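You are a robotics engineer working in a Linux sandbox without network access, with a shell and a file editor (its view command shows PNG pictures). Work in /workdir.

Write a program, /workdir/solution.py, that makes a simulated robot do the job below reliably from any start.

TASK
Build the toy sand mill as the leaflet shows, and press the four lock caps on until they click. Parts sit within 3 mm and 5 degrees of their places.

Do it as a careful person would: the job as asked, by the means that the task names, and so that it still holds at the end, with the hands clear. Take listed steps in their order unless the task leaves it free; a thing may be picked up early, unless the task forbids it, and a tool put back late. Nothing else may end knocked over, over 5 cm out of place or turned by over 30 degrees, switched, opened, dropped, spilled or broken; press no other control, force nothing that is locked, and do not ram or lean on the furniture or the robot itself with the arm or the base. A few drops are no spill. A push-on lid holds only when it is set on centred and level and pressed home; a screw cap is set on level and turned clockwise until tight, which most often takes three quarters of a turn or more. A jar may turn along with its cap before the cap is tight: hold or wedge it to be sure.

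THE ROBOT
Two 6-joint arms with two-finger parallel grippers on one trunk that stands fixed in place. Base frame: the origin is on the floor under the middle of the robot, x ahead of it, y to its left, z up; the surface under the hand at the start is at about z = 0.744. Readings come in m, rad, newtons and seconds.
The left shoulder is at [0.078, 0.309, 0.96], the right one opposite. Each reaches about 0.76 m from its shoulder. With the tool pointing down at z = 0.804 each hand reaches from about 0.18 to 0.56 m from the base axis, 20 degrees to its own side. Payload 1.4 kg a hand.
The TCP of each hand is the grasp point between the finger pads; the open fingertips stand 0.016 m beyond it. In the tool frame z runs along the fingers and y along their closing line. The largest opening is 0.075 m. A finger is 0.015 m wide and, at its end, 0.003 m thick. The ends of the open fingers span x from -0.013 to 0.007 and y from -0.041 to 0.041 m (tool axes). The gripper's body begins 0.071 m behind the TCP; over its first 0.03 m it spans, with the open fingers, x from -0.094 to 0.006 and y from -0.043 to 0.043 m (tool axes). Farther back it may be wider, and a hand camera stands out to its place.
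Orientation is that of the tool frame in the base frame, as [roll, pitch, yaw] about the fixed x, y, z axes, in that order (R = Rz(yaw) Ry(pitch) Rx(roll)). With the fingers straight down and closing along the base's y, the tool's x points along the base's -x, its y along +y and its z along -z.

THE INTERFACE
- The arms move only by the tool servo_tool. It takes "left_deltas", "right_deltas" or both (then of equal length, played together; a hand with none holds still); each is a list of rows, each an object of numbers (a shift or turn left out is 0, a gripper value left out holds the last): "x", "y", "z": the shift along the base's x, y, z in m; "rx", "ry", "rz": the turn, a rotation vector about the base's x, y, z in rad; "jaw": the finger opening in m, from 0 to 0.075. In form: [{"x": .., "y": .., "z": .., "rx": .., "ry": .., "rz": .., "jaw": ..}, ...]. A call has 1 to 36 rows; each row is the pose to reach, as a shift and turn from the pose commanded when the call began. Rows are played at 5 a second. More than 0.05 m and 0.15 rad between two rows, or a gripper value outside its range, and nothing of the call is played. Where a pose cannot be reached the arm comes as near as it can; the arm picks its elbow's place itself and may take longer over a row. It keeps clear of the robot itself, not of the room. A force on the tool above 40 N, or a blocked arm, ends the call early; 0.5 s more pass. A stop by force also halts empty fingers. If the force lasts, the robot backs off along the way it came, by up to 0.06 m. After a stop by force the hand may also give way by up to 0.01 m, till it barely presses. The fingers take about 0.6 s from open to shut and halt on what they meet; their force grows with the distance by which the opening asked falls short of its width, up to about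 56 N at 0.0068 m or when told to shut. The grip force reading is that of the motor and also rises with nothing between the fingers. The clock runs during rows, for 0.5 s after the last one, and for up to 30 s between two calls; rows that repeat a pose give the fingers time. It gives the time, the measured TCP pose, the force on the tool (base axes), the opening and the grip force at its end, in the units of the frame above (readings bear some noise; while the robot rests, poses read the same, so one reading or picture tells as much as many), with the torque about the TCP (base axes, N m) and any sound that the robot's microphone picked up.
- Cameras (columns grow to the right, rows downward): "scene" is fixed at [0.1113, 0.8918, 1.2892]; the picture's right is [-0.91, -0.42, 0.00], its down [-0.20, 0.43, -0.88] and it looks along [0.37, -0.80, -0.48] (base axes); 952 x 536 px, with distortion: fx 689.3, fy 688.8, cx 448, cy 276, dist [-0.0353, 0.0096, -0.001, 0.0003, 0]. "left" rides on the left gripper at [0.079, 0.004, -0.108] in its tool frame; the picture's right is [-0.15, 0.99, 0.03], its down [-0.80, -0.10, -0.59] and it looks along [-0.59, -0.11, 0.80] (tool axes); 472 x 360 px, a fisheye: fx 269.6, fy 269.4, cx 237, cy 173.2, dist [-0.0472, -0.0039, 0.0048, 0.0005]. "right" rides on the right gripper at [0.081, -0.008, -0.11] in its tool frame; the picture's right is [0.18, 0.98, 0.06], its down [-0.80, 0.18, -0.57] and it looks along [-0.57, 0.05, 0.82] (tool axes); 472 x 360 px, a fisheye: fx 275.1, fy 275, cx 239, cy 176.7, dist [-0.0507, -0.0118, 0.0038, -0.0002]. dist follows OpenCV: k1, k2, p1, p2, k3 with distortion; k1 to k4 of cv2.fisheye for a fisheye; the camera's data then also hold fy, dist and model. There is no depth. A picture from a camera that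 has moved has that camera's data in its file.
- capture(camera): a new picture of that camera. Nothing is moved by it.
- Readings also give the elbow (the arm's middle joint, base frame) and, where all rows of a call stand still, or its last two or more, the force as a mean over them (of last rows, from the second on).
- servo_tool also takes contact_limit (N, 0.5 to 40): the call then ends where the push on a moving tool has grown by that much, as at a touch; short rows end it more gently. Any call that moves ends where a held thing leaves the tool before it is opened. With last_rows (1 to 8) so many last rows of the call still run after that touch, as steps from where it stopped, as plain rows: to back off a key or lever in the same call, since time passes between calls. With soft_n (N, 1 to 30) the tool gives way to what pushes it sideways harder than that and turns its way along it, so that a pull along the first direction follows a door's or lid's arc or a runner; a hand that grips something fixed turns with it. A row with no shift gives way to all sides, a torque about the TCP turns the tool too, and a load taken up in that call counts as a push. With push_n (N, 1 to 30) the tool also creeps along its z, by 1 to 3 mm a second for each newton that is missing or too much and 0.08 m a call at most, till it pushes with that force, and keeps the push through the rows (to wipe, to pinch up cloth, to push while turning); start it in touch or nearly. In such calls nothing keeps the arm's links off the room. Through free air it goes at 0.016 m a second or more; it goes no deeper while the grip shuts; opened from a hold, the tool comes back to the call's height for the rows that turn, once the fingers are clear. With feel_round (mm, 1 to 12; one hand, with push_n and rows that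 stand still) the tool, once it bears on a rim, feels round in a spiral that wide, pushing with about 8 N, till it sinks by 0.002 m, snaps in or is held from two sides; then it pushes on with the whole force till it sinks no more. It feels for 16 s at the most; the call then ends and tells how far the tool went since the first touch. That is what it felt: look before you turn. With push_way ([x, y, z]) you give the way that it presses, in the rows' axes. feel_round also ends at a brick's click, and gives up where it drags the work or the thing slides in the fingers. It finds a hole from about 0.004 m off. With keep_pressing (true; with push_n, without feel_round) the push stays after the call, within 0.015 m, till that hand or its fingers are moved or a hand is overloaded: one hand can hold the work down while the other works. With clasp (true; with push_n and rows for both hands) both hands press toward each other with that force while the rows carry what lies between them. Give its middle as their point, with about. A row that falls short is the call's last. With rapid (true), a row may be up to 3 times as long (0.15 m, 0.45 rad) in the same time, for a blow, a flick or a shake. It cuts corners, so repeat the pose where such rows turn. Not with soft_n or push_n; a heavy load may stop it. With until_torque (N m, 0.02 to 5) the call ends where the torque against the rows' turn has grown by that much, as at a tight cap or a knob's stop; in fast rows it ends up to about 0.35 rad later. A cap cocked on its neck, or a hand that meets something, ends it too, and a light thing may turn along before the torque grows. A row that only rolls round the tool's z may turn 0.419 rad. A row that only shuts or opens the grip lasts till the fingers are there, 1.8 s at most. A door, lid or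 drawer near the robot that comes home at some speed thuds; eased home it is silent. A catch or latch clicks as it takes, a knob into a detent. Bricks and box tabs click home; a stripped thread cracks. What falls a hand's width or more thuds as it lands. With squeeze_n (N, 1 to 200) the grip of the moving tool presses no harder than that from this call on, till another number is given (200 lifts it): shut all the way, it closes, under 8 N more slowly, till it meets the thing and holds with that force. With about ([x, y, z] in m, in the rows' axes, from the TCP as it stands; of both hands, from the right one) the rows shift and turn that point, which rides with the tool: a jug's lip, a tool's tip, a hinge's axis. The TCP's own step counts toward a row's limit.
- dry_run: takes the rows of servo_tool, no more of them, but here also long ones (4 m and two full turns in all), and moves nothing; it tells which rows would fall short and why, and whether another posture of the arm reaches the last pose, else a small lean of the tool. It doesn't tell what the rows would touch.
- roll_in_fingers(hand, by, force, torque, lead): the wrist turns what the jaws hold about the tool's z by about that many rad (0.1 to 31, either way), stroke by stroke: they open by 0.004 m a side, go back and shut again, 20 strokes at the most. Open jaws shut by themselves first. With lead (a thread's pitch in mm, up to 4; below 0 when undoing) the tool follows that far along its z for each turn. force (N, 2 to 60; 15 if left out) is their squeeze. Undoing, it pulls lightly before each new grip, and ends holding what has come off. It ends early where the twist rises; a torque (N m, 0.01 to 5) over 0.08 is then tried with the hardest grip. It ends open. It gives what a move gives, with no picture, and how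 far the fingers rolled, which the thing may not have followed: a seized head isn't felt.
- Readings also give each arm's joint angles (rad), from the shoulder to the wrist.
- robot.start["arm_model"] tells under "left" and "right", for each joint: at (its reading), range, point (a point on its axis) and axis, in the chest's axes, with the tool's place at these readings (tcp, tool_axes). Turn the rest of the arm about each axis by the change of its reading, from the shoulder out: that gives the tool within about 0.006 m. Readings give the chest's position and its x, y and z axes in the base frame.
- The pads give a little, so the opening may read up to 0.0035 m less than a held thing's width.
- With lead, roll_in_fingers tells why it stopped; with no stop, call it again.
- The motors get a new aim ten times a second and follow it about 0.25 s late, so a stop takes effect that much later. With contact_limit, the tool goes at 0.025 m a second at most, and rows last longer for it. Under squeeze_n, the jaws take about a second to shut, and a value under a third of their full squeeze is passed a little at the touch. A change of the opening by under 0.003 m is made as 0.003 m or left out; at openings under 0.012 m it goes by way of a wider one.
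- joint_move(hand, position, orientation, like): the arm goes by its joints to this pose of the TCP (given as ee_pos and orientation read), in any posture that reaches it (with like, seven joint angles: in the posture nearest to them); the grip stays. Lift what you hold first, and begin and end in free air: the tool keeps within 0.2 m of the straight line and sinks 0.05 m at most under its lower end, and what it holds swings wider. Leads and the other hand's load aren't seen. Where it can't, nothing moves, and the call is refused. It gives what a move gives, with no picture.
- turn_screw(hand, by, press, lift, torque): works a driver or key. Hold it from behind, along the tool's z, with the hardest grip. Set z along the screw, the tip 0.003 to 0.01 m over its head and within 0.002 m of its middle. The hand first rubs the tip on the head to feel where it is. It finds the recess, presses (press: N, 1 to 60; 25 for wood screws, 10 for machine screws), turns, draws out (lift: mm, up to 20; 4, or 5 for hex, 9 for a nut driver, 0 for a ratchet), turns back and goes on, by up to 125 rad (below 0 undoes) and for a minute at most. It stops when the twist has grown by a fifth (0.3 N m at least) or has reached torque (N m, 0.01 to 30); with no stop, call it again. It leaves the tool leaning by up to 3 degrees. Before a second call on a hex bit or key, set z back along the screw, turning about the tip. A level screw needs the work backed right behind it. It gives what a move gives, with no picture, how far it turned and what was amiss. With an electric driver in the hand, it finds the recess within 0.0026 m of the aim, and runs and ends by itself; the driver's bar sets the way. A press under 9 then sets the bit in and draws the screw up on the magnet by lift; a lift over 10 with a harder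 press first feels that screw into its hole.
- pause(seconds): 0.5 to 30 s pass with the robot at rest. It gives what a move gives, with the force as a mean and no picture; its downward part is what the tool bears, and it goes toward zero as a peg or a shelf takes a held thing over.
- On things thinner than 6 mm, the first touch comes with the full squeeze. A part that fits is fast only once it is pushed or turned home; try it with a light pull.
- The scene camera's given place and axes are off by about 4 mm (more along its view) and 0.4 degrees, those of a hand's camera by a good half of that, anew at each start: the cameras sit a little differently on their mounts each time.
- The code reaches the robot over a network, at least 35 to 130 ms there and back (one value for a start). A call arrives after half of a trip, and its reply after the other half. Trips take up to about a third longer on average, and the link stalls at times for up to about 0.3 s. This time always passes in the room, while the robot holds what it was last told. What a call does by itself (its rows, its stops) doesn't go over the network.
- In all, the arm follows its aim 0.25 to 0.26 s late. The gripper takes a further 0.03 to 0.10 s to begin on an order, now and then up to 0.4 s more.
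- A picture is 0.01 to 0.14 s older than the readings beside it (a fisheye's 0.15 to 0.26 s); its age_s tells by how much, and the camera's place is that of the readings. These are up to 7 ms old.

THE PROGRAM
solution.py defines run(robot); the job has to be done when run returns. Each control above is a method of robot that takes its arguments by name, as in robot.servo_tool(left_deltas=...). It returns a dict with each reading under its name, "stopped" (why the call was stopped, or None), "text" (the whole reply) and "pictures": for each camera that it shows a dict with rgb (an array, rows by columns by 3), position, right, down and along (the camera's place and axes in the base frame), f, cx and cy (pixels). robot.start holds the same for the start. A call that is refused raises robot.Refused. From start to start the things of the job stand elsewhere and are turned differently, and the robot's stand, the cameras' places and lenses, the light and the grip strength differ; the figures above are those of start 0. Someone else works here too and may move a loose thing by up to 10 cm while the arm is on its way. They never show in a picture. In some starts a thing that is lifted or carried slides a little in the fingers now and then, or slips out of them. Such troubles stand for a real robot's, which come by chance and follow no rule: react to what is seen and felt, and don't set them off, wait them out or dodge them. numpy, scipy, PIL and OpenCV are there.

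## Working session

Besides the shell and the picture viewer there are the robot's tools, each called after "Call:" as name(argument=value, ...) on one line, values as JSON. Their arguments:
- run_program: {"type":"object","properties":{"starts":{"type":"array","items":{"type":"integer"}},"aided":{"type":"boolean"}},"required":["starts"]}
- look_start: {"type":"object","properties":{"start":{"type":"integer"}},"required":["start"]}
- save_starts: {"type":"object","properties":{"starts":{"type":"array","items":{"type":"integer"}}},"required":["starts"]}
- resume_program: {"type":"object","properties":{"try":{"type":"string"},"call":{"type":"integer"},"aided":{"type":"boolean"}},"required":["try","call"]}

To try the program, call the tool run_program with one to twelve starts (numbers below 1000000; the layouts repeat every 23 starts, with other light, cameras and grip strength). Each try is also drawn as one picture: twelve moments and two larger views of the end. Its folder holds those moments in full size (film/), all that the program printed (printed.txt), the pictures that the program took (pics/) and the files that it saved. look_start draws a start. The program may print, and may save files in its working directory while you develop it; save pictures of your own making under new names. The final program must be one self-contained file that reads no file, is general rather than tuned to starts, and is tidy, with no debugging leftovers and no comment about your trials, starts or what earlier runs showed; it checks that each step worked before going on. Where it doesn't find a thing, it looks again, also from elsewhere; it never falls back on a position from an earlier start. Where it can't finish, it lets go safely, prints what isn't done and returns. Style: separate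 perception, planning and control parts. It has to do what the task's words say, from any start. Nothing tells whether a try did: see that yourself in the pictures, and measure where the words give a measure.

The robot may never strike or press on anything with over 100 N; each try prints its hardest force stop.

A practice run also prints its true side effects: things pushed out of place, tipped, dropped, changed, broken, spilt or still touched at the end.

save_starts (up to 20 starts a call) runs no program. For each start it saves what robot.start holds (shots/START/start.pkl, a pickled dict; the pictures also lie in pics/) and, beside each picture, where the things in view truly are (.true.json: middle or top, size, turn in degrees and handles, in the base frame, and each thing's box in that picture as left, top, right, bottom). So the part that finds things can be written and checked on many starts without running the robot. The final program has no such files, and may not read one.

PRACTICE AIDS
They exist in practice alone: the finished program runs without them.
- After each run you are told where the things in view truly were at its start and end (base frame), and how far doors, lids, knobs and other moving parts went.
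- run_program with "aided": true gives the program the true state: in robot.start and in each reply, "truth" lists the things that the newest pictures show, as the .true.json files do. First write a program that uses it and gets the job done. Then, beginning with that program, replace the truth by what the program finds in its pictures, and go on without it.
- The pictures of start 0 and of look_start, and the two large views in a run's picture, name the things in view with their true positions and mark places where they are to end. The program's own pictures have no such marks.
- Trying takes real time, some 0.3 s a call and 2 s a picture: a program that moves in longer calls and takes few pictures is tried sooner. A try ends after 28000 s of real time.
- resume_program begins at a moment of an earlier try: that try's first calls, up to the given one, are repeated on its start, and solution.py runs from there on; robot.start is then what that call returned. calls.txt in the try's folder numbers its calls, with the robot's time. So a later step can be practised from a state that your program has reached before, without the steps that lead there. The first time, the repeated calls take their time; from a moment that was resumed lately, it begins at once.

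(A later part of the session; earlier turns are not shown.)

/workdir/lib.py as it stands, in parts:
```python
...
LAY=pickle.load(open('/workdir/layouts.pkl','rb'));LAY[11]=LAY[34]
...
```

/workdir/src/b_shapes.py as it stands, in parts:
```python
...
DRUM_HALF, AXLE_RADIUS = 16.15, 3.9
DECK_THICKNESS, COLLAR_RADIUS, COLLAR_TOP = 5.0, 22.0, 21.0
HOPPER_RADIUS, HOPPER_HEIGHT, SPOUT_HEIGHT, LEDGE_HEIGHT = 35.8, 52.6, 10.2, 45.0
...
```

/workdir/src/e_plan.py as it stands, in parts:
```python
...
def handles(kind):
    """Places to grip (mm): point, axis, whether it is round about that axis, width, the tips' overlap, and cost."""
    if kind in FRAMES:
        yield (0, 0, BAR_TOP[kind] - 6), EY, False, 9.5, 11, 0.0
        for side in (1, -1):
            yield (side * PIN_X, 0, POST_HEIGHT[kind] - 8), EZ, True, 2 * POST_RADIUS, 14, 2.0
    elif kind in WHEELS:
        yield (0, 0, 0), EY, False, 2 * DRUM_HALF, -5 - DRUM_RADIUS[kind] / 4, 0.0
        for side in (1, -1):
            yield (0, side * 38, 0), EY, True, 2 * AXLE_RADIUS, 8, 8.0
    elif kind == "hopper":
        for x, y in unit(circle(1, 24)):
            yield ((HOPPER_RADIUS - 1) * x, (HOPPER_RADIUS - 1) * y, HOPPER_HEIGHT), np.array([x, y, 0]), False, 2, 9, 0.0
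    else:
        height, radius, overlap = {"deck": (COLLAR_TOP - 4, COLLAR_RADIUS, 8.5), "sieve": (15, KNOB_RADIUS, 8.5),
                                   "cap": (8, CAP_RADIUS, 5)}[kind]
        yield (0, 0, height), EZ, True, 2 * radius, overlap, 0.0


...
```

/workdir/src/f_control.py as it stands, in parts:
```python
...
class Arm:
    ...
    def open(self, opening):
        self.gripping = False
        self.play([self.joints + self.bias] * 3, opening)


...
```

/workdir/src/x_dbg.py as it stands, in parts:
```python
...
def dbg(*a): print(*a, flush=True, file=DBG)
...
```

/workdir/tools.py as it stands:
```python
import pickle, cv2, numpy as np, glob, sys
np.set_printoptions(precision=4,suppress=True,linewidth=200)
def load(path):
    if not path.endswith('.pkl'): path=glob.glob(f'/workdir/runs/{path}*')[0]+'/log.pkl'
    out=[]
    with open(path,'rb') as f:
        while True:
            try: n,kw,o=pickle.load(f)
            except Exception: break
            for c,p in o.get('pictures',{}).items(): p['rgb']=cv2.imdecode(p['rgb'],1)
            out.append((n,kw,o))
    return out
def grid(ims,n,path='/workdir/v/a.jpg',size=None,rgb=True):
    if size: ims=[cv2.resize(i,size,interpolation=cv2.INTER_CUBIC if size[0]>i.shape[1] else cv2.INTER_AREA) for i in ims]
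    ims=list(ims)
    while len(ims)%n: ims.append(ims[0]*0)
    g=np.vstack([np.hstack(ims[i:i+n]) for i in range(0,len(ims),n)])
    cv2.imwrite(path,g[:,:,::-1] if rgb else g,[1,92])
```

View /workdir/runs/008_start6/film.png

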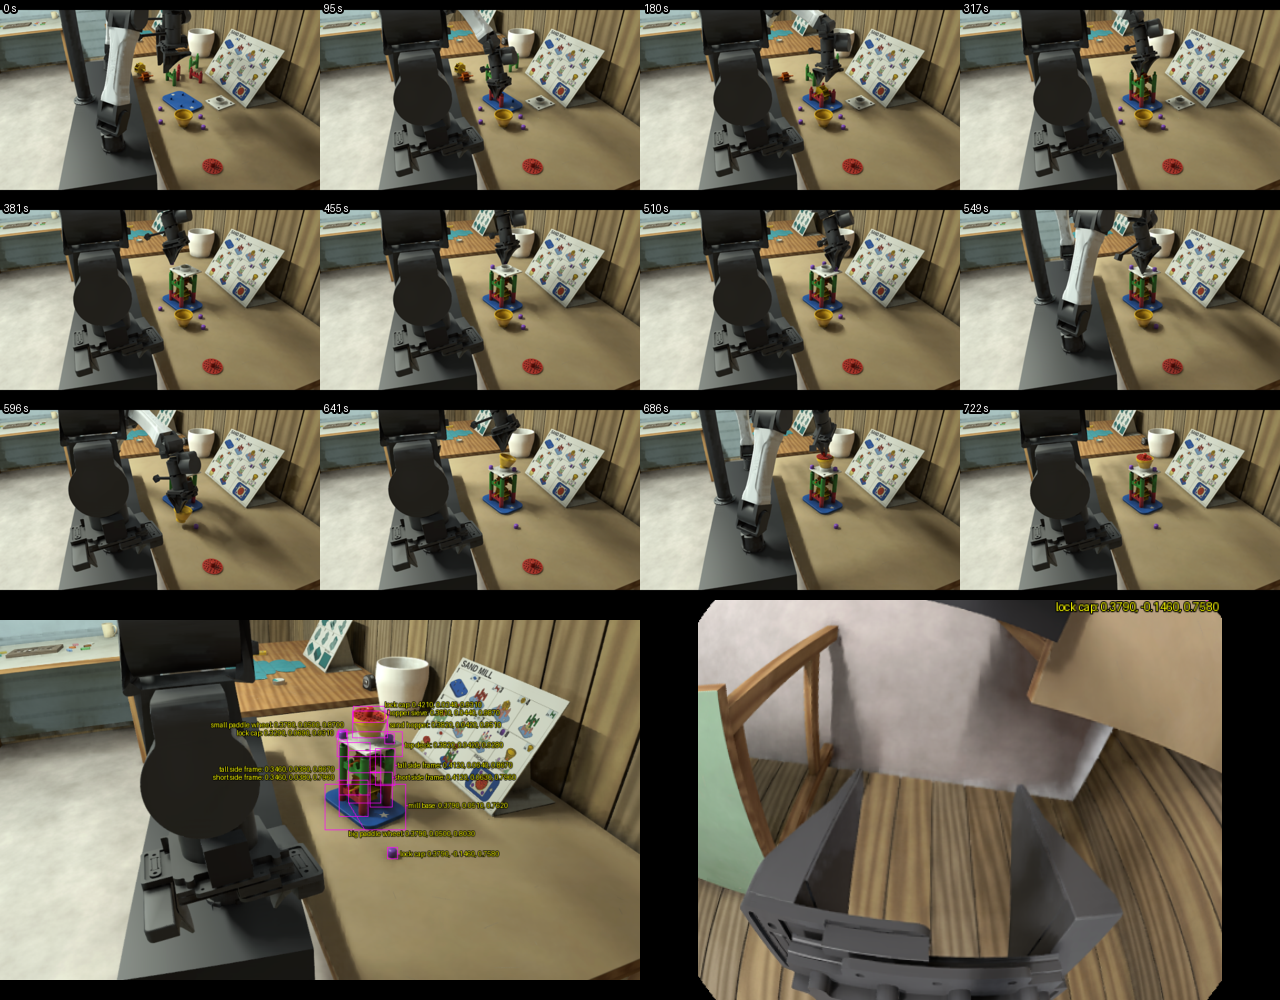

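```bash
cd /workdir && cat > d.sh <<'E'
#!/bin/bash
# d.sh run [grep -v pattern]
grep -Ev "${2:-^$}" runs/$1*/dbg.txt | sed 's/  */ /g' | cut -c1-${W:-190}
E
cat > g.py <<'E'
from tools import *
d=glob.glob(f'/workdir/runs/{sys.argv[1]}')[0];ims=[cv2.imread(f'{d}/o/{int(n):03d}.jpg') for n in sys.argv[2:]]
n=len(ims);grid(ims,min(n,2 if n<=4 else 3 if n<=9 else 4),size=(944,720) if n<=2 else (755,576) if n<=4 else (590,450) if n<=9 else (472,360),rgb=False)
E
chmod +x d.sh; ./d.sh 008_start3 'settle|down|push|pic' | head -60; ./d.sh 008_start6 | grep -A45 'MOVE small' | grep -E 'pic|MOVE'
```

```text
missing [] scale 1.0229
MOVE short left tilt 20 width 10 final cost 0.2 [601.3 212.2 750.6] -> [422.2 56.5 762.2] call 24 wall 48 cpu 8
 seen [ 1.2 1.2 0.4 -6.1 -13.7 3.1]
 gap 9.2 of 9.7
 in hand [ 0. 0.3 0.1 -6.3 3.5 2.6] gap 9.2
 seen [ 2.2 -0.9 2.1 -7. -9. 4.6]
 in [ 0.8 -0.4 -0.7 -12.5 -11.6 -4.3] [-2.2 2. 1.9]
 seen [ 0.2 -0.2 -0.5 -6.5 -10.2 -4. ]
 RESULT [-0.2 0.2 0.4 3.9 4.7 1. ]
 TRUTH [ 0.4 -33.9 45.9] z [11.7 81.1] yaw 0.0 tilt 0 base [0.451, 0.073, 0.758] -79.0
MOVE short left tilt 20 width 19 final cost 2.6 [478.9 259.1 750.4] -> [491.7 69.9 761.9] call 56 wall 111 cpu 10
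 seen [-0.5 1.4 -3.8 2.2 6.3 -2.8]
 gap 18.5 of 19.0
 in hand [ -2.2 0.5 -0.9 -23.8 23.7 -12.4] gap 18.5
 seen [-0.4 -2.5 2.7 -3.4 1.8 -3.7]
 in [ -1.2 0.4 -8.7 10.3 0. -12.4] [-3.2 2.4 3.6]
 seen [ 9.1 -3.9 -0.6 -1.8 -31.3 -9.1]
 RESULT [ 0. 0. 0. -0. 0. -0.]
 TRUTH [-0.7 34.2 46. ] z [11.7 81.2] yaw 0.0 tilt 0 base [0.443, 0.076, 0.758] -78.0
MOVE big right tilt 30 width 33 final cost 2.1 [ 363.8 -300.4 785.6] -> [456.9 62.5 804.5] call 88 wall 167 cpu 12
 seen [ 2.6 -0.3 -0.8 1.5 -5.5 -2.7]
 gap 0.0 of 33.0
 in hand [0. 0. 0. 0. 0. 0.] gap 0.0
 seen [-0.2 0.4 -1.1 3. 1.9 1.1]
 in [ 0.1 -0.2 0. 9.8 -11.5 0.6] [-1.1 -1.1 1.4]
 seen [ 10.9 17.8 30.6 87. -51.6 9.3]
 RESULT [-0.1 0. 0.1 -0. 0. -0.7]
 TRUTH [ 334.5 -200.5 17.6] z [-16.6 51.8] yaw -20.0 tilt 0 base [0.436, 0.067, 0.78] -79.0
MOVE tall left tilt 20 width 10 final cost 0.1 [504.9 491.8 750.3] -> [422.6 56.2 818.9] call 117 wall 210 cpu 15
 !! 122 ['heard: thud, thud, thud, thud']
 seen [ 0.2 -0.2 -1.7 -1.8 -5.3 3. ]
 gap 8.9 of 9.7
 in hand [-0.3 0.1 -1.1 1.1 -7.3 -5.4] gap 8.9
 seen [-0.4 -1.2 1.1 -5.8 1. -3.2]
 in [ 0.4 -0.1 -1.1 -11.5 -18.3 -3.1] [-1.7 0.9 -0.9]
 seen [ 39.8 -27.8 41. -117.4 -168.4 -1.3]
 RESULT [-0. -0. 0.2 0. -0. 0.6]
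 TRUTH [782.3 537.6 772.7] z [723.8 821.6] yaw -82.0 tilt 0 base [-0.324, -0.569, 0.018] 9.0
MOVE tall left tilt 20 width 10 final cost 0.4 [440.7 287.7 750.5] -> [491.7 69.5 818.8] call 145 wall 273 cpu 17
 seen [ 1. -1.2 -2. 0.8 2.3 -8.3]
 gap 9.2 of 9.7
 in hand [ -1.4 -0. -1.5 1.2 -18.1 -6.9] gap 9.2
 seen [ 2.9 -1.1 3.8 -4.8 -12.7 -4. ]
 seen [-0.9 0.6 -0.7 2.9 5.9 9.3]
 in [ 0.1 0. 1.2 -6.5 -16.9 8.2] [-1.5 0.3 -0.7]
 seen [ 43.8 -24.8 59.9 -100.7 -187.8 5.5]
 RESULT [ 0. 0. 0. -0. -0. 0.]
 TRUTH [844.3 532.1 773.1] z [724.2 822.1] yaw -85.0 tilt 0 base [-0.324, -0.569, 0.018] 9.0
MOVE small right tilt 20 width 33 relay cost 4.3 [ 491.6 -344.2 775.8] -> [ 380. -170. 776.2] call 177 wall 338 cpu 20
 seen [-0.3 0.7 -2.3 -1.8 1.7 2.4]
 gap 32.3 of 33.0
 in hand [ 0.7 -0. -0.8 -0.4 1.2 1.9] gap 32.3
 in [-0. -0.7 -1.8 1. -6.2 2.7] [-1.1 -0.8 -0.3]
MOVE small left tilt 20 width 33 final cost 1.2 [ 377.8 -170. 776. ] -> [457.2 62.7 871.4] call 197 wall 371 cpu 21
 seen [ -7.8 16.2 -41.7 21. 18.4 2.2]
 !! 204 ['stops so far: 1', 'stopped in row 17 (left hand): the arm was blocked (hand on something outside); the commanded pose is now the measured one']
Traceback (most recent call last):
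 File "solution.py", line 1815, in run
 b.build()
 ~~~~~~~^^
MOVE small left tilt 20 width 33 final cost 2.3 [246.7 325.6 777.9] -> [378.9 49.1 872.7] call 164 wall 343 cpu 16
 pic 74 left small 141/0.94
 pic 75 left small 157/0.97
 pic 76 left small 166/0.98
 pic 77 scene small 32/0.91
 pic 78 left small 171/0.95 base 24/0.96 tall 112/0.93 tall 103/0.95
 pic 79 scene small 55/0.92 base 50/1.00 tall 86/0.98 tall 50/1.00
 pic 80 left small 150/0.96 base 24/1.00 tall 112/0.90 tall 106/0.92
 pic 81 scene small 48/0.89 base 50/1.00 tall 90/0.98 tall 47/0.98
 pic 82 left small 137/0.95 base 26/1.00 tall 112/0.90 tall 130/0.92
 pic 83 scene small 40/0.88 base 50/1.00 tall 91/0.99 tall 46/0.98
 pic 84 left small 117/0.68 base 13/1.00 tall 112/0.92 tall 121/0.89
 pic 85 scene small 43/0.65 base 50/1.00 tall 96/0.92 tall 59/0.97
MOVE deck left tilt 30 width 45 final cost 0.7 [554.6 4.7 753.4] -> [378.7 48.5 905.8] call 192 wall 404 cpu 18
 pic 86 left deck 203/0.97
 pic 87 left deck 175/0.96
 pic 88 left deck 177/0.54
 pic 89 scene deck 65/0.60
 pic 90 left deck 177/0.03 base 1/0.00 tall 51/0.84 tall 47/0.91
 pic 91 scene deck 68/0.82 base 50/1.00 tall 93/0.95 tall 45/0.93
 pic 92 left deck 177/0.58 base 5/0.91 tall 50/0.82 tall 47/0.95
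 pic 93 scene deck 68/0.75 base 50/1.00 tall 83/0.98 tall 40/0.90
```

View /workdir/runs/008_start3/film.png

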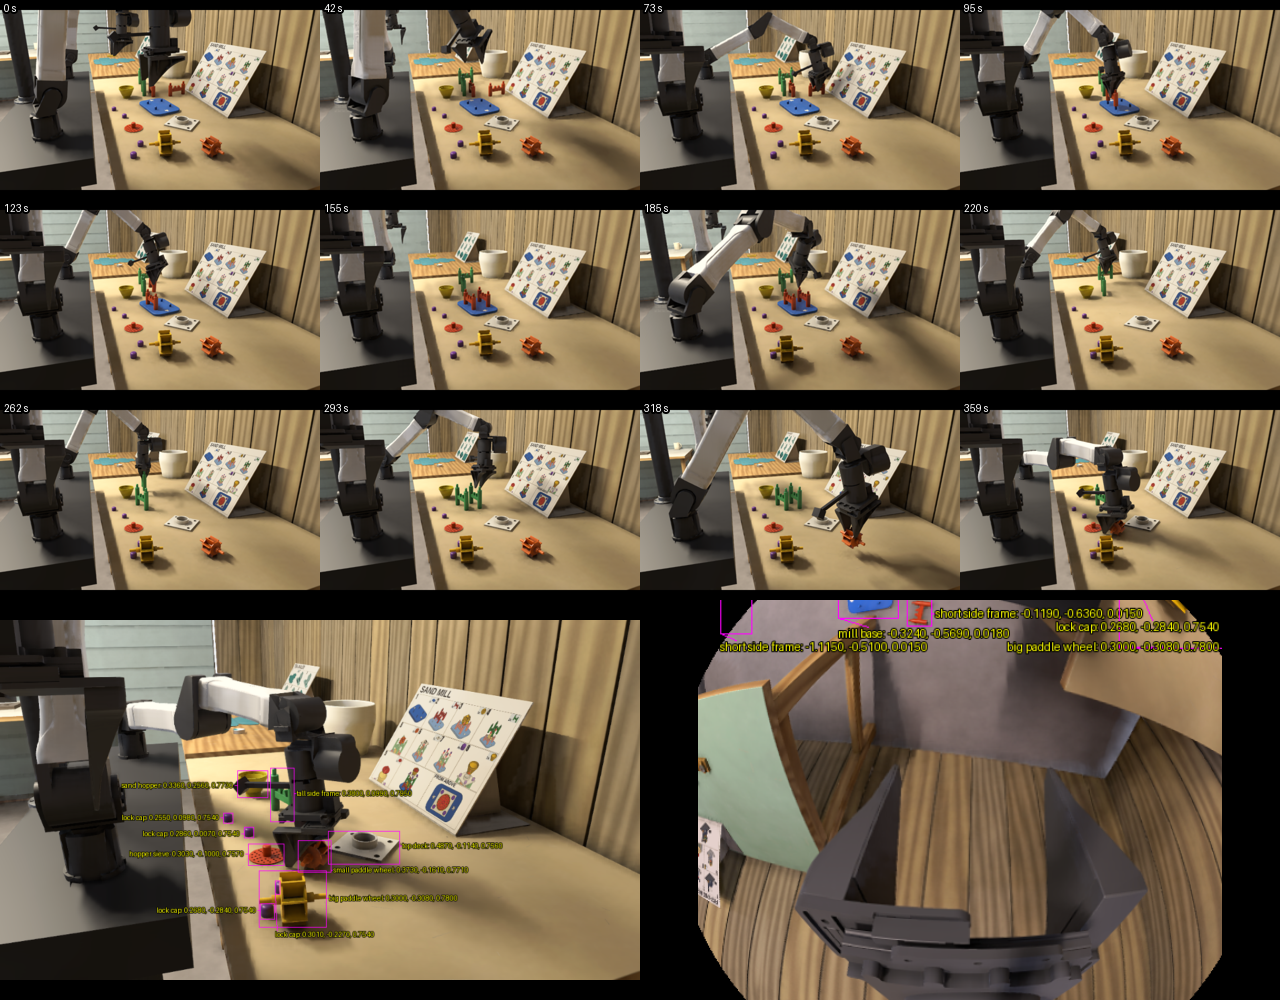

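```bash
cd /workdir && python3 g.py 008_start6 80 82 83 88 92 93
```

```text
(no output)
```

View /workdir/v/a.jpg

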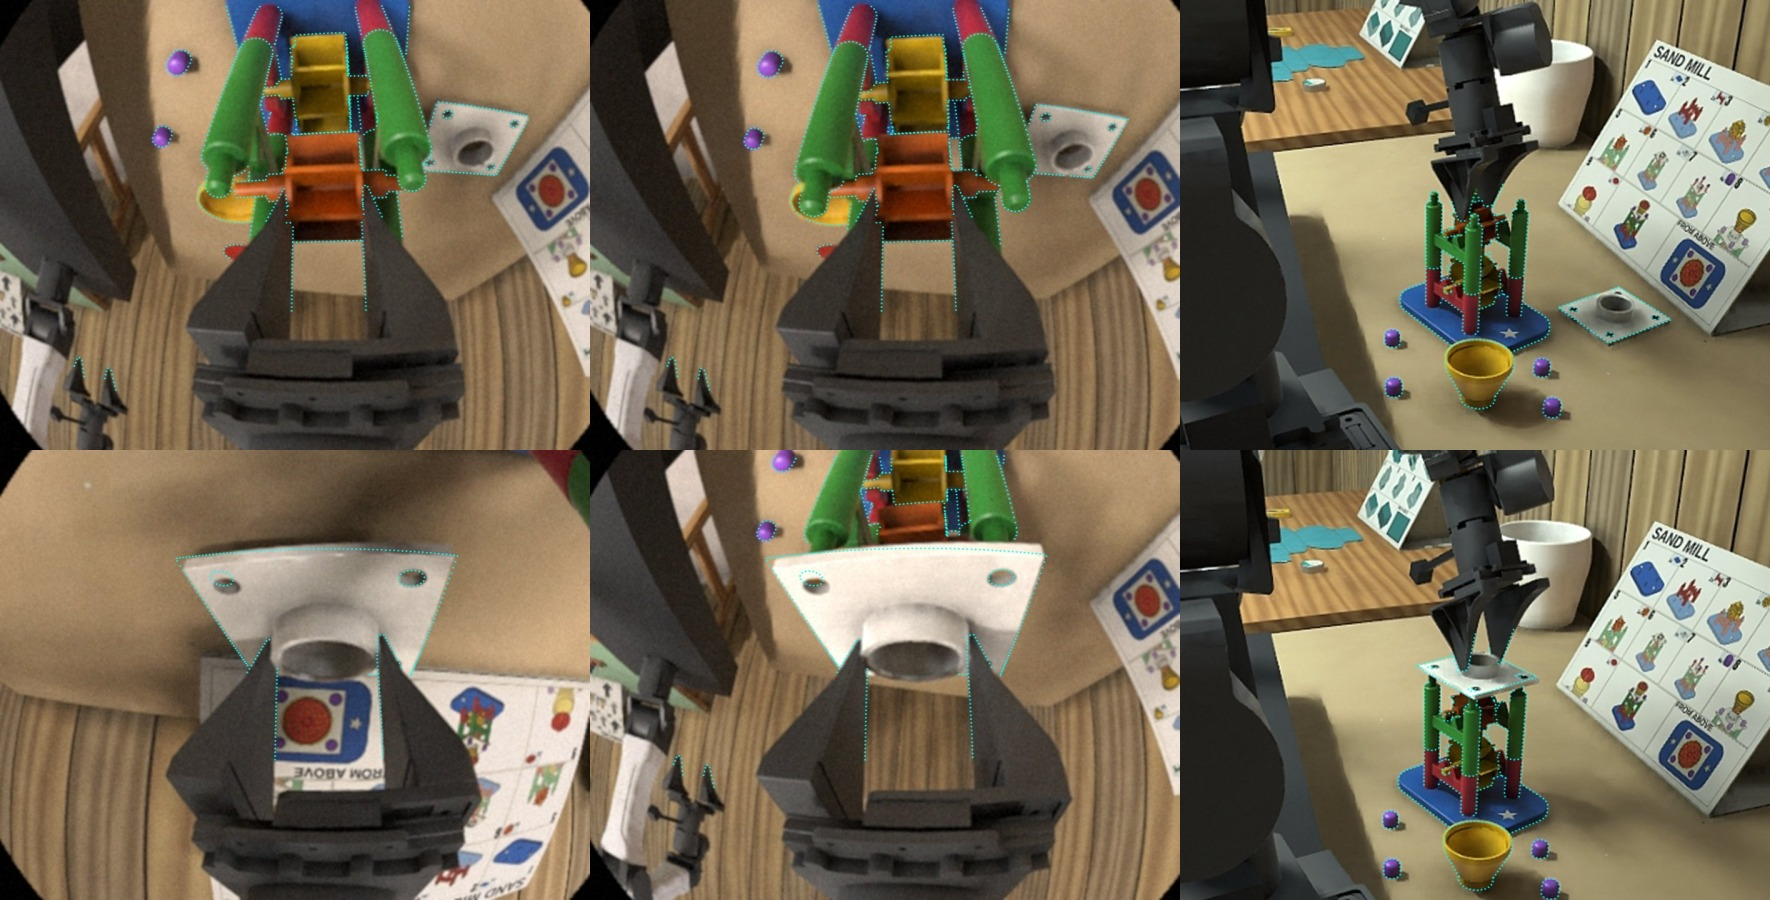

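```bash
cd /workdir && ./d.sh 008_start6 'settle|down' | grep -A60 'MOVE hopper'; ./d.sh 008_start6 | grep '!!'; ./d.sh 008_start3 | grep -A12 'MOVE big'; python3 - <<'E'
from tools import *
L=load('008_start6');import collections
W=collections.defaultdict(list);t=0
for n,kw,o in L[1:]:
    if n=='capture': W[kw['camera']].append(o['wall'])
    else: W['servo'].append((o['wall'],o['time']-t,len(list(kw.values())[0])));t=o['time']
print({k:(len(v),np.mean(v,0)) for k,v in W.items()});s=np.array(W['servo']);print(np.polyfit(s[:,1],s[:,0],1))
E
```

```text
MOVE hopper left tilt 20 width 2 final cost 0.0 [ 334.9 -117.1 752.3] -> [379.1 48.6 916.3] call 349 wall 869 cpu 35
 pic 150 left hopper 108/0.91
 pic 151 left hopper 117/0.77
 seen [ 0.2 0.8 -1.6 -0.9 -1.1 4.5]
 gap 5.0 of 2.0
 pic 152 left hopper 118/0.16
 pic 153 scene hopper 46/0.67
 in hand [ 6.2 -4.7 3.1 64.9 53. -34.6] gap 4.6
 pic 154 left hopper 117/0.15 base 16/1.00 deck 74/0.42
 pic 155 scene hopper 45/0.87 base 67/1.00 deck 49/0.20
 pic 156 left hopper 118/0.18 base 16/1.00 deck 78/0.02
 pic 157 scene hopper 44/0.90 base 67/1.00 deck 49/0.18
 seen [ -3.4 -0. -12.2 18. 18.7 -7. ]
 pic 158 left hopper 118/0.10 base 14/1.00 deck 78/0.00
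 pic 159 scene hopper 45/0.58 base 67/1.00 deck 49/0.12
 seen [ -4.9 2.8 -7.7 29.1 15.4 -58.7]
 pic 160 left hopper 117/0.09 base 14/1.00 deck 79/0.01
 pic 161 scene hopper 46/0.41 base 67/1.00 deck 49/0.07
 seen [ -4.6 3.9 -6.9 30.6 11.4 -72.6]
 in [ -9.8 2.1 -18.9 16.1 33.9 9.5] [-1.8 2.4 10.2]
 push 3 [-11.2 1.2 -20.4 14.1 40.8 7.1] [-1.8 2.4 2.6]
 push 6 [-11. 1.4 -20.6 13.9 40.9 6.7] [-0.4 0.8 4.1]
 pic 162 left hopper 117/0.15 base 15/1.00 deck 76/0.00
 pic 163 scene hopper 44/0.62 base 67/1.00 deck 49/0.17
 seen [-11. 0.4 -21.4 4.3 40.8 6.3]
 pic 164 left hopper 103/0.01 base 12/1.00 deck 41/0.61
 pic 165 scene hopper 49/0.01 base 67/0.99 deck 49/0.02
 RESULT [ 0.7 0.1 0.5 -0. -0. -0. ]
 TRUTH [ 12. 3.8 205.7] z [165.4 245.1] yaw 41.0 tilt 18 base [0.379, 0.051, 0.762] -69.0
MOVE sieve right tilt 30 width 16 final cost 0.6 [ 362.3 -354.4 752.3] -> [380. 48.9 962.6] call 393 wall 1042 cpu 38
 pic 166 right sieve 99/0.99
 pic 167 right sieve 101/0.90
 seen [ 0.9 -0.2 -2.8 4.8 1.3 -2.2]
 gap 14.2 of 15.8
 pic 168 right sieve 95/0.89
 pic 169 scene sieve 27/1.00
 in hand [-0.1 0. -0.2 -2. 5.6 -1.5] gap 14.2
 pic 170 right sieve 95/0.81 base 7/0.92 hopper 76/0.04
 pic 171 scene sieve 31/0.84 base 67/1.00 hopper 41/0.07
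 pic 172 right sieve 95/0.80 base 7/0.86 hopper 78/0.03
 pic 173 scene sieve 32/0.72 base 67/1.00 hopper 34/0.15
 seen [ 0.1 -1.9 -7.5 -19.8 5.8 -1.4]
 pic 174 right sieve 95/0.74 base 4/1.00 hopper 80/0.03
 pic 175 scene sieve 31/0.84 base 67/1.00 hopper 34/0.06
 seen [ -0.9 -4.5 -7.3 -31. 14.4 -4.7]
 pic 176 right sieve 96/0.73 base 5/0.00 hopper 83/0.02
 pic 177 scene sieve 28/0.86 base 67/1.00 hopper 35/0.09
 seen [ -3.6 -5.6 -7.7 -31.2 37.4 -54.8]
 in [ -3.9 -5.9 -17.7 -28.9 36.4 -49.4] [-0.2 -0.2 7.2]
 push 3 [ -3.9 -6.8 -19. -33.7 38.4 -51.3] [-1.8 -1. 2.8]
 push 6 [ -3.5 -6.9 -18.8 -34. 36.9 -52.2] [-0.4 -0.9 3.7]
 pic 178 right sieve 96/0.71 base 4/1.00 hopper 84/0.01
 pic 179 scene sieve 28/0.86 base 67/1.00 hopper 35/0.03
 seen [ -4.2 -6.3 -18.6 -33.2 37.5 -49.5]
 pic 180 right sieve 24/0.00 base 2/0.00 hopper 111/0.02
 pic 181 scene sieve 10/0.00 base 67/1.00 hopper 46/0.15
 RESULT [ 0.7 0.1 0.5 -0. 0. 0. ]
 TRUTH [ 7.1 -0.6 234.3] z [212.6 255.9] yaw 26.0 tilt 14 base [0.379, 0.051, 0.762] -69.0
END wall 1243 cpu 40
MOVE big right tilt 30 width 33 final cost 2.1 [ 363.8 -300.4 785.6] -> [456.9 62.5 804.5] call 88 wall 167 cpu 12
 pic 38 right big 162/0.00
 down [ 1.5 0.1 -0.5 0.9 -5.6 -1. ]
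 pic 39 right big 176/0.00
 seen [ 2.6 -0.3 -0.8 1.5 -5.5 -2.7]
 settle [-1.5 0.8 -0.8 4.8 6.1 10.9]
 settle [-0.1 -0.9 -0.4 12.4 -6.9 18.6]
 gap 0.0 of 33.0
 pic 40 right big 156/0.00
 pic 41 scene big 72/0.00
 in hand [0. 0. 0. 0. 0. 0.] gap 0.0
 pic 42 right big 141/0.00 base 53/0.00 short 90/0.02 short 115/0.05
 pic 43 scene big 58/0.00 base 63/0.35 short 58/0.00 short 43/0.07
{'servo': (259, array([3.9111, 2.7861, 9.4749])), 'left': (86, np.float64(0.9427760922631552)), 'right': (21, np.float64(0.9573681581588018)), 'scene': (72, np.float64(1.2608540190590753))}
[0.2943 3.0912]
```

```bash
cd /workdir && python3 g.py 008_start6 150 151 152 153
```

```text
(no output)
```

View /workdir/v/a.jpg

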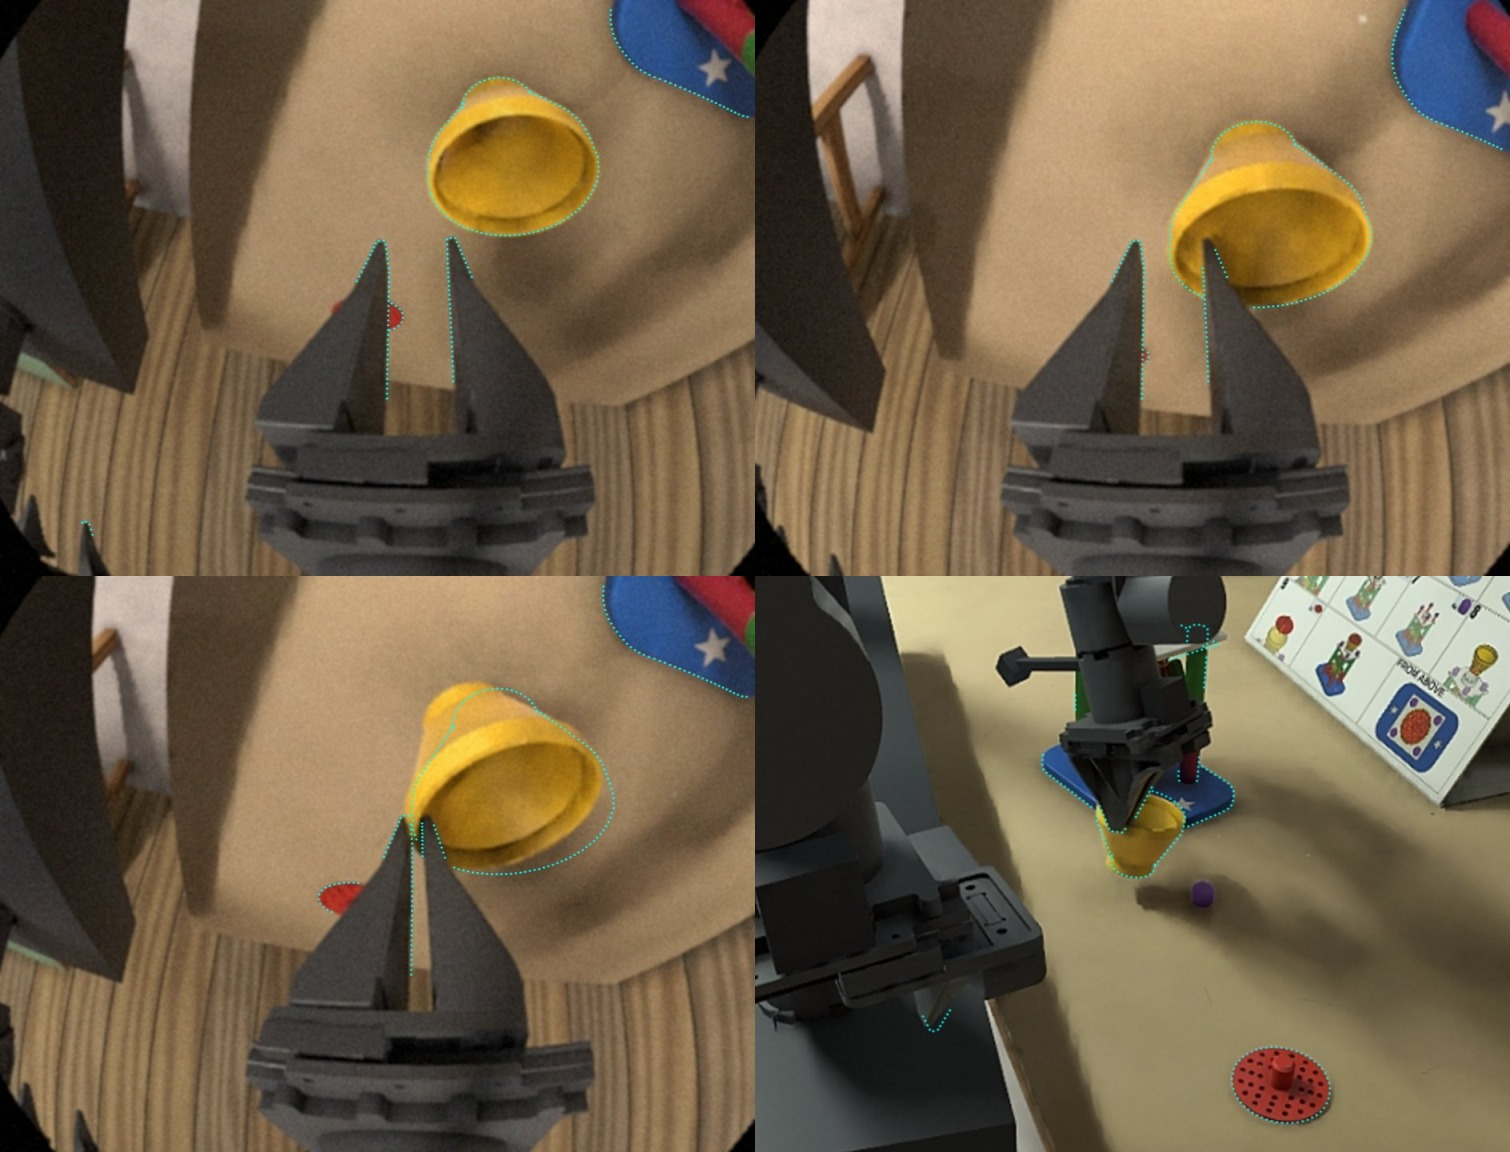

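```bash
cd /workdir && sed -i 's/COLLAR_TOP = 5.0, 22.0, 21.0/COLLAR_TOP = 5.0, 23.6, 21.0/' src/b_shapes.py && sed -i 's/np.array(\[x, y, 0\]), False, 2, 9, 0.0/np.array([x, y, 0]), False, 2.2, 5.8, 0.0/' src/e_plan.py && (timeout 550 python3 t15.py 0.008 > o1 & timeout 550 python3 t15.py -0.008 > o2; wait; for f in o1 o2; do awk '{s=$1; for(i=3;i<=NF;i++) if($i~/NONE|\([6-9]\)|\([0-9][0-9]\)/) s=s" "$i; if(s!=$1) print s}' $f; echo; done); python3 - <<'E'
from lib import *
for l in range(23):
    st=pickle.load(open(f'shots/{l}/start.pkl','rb'));print(l,np.round(st['pictures']['scene']['position'],2),LAY[l][0]['centre'][:2],end=' | ')
E
```

```text
1 sm:L50p>(7)R20(1)
5 sh:L38p(6) sm:R30>(7)L30(5)
8 bi:NONE sm:R45p>(7)L20(1)
11 sh:NONE bi:NONE sm:R30p>(6)R20(1)
12 sh:L20p(6)
16 sm:NONE de:NONE
17 ca:NONE
19 sm:L55p>(8)L20(2)

1 sm:L50p>(7)R20(1)
5 sm:R30>(6)L20(3)
8 bi:R60>(7)R20(1) sm:R45p>(7)L20(1)
11 sh:R65p>(11)R20(0) bi:NONE sm:R30p>(6)R20(1)
16 sm:NONE de:NONE
17 ca:NONE
19 sm:L55p>(8)L20(2)

0 [0.11 0.89 1.29] [0.445, 0.115] | 1 [ 0.29 -1.02  1.19] [0.482, -0.018] | 2 [0.09 0.94 1.22] [0.564, 0.124] | 3 [ 0.18 -0.84  1.12] [0.451, 0.073] | 4 [-0.08  1.    1.13] [0.535, 0.224] | 5 [0.21 0.94 1.12] [0.541, 0.117] | 6 [ 0.1  -0.81  1.31] [0.379, 0.051] | 7 [ 0.28 -0.69  1.09] [0.444, 0.314] | 8 [ 0.16 -0.83  1.28] [0.428, 0.09] | 9 [0.12 0.27 1.86] [0.503, 0.052] | 10 [0.2  0.89 1.24] [0.504, 0.019] | 11 [0.83 0.58 1.23] [0.573, -0.35] | 12 [0.14 0.18 1.78] [0.381, 0.071] | 13 [0.4  1.23 1.13] [0.497, 0.311] | 14 [-0.03  1.33  1.19] [0.545, 0.191] | 15 [-0.02 -0.79  1.24] [0.488, 0.048] | 16 [ 0.1  -0.93  1.05] [0.59, -0.016] | 17 [-0.09 -0.77  1.13] [0.476, 0.057] | 18 [0.1  0.84 1.16] [0.535, 0.067] | 19 [0.17 0.86 1.22] [0.483, 0.114] | 20 [0.02 0.83 1.11] [0.397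, 0.023] | 21 [ 0.01 -0.72  1.18] [0.422, 0.058] | 22 [0.12 0.93 1.22] [0.335, 0.112] | 
```

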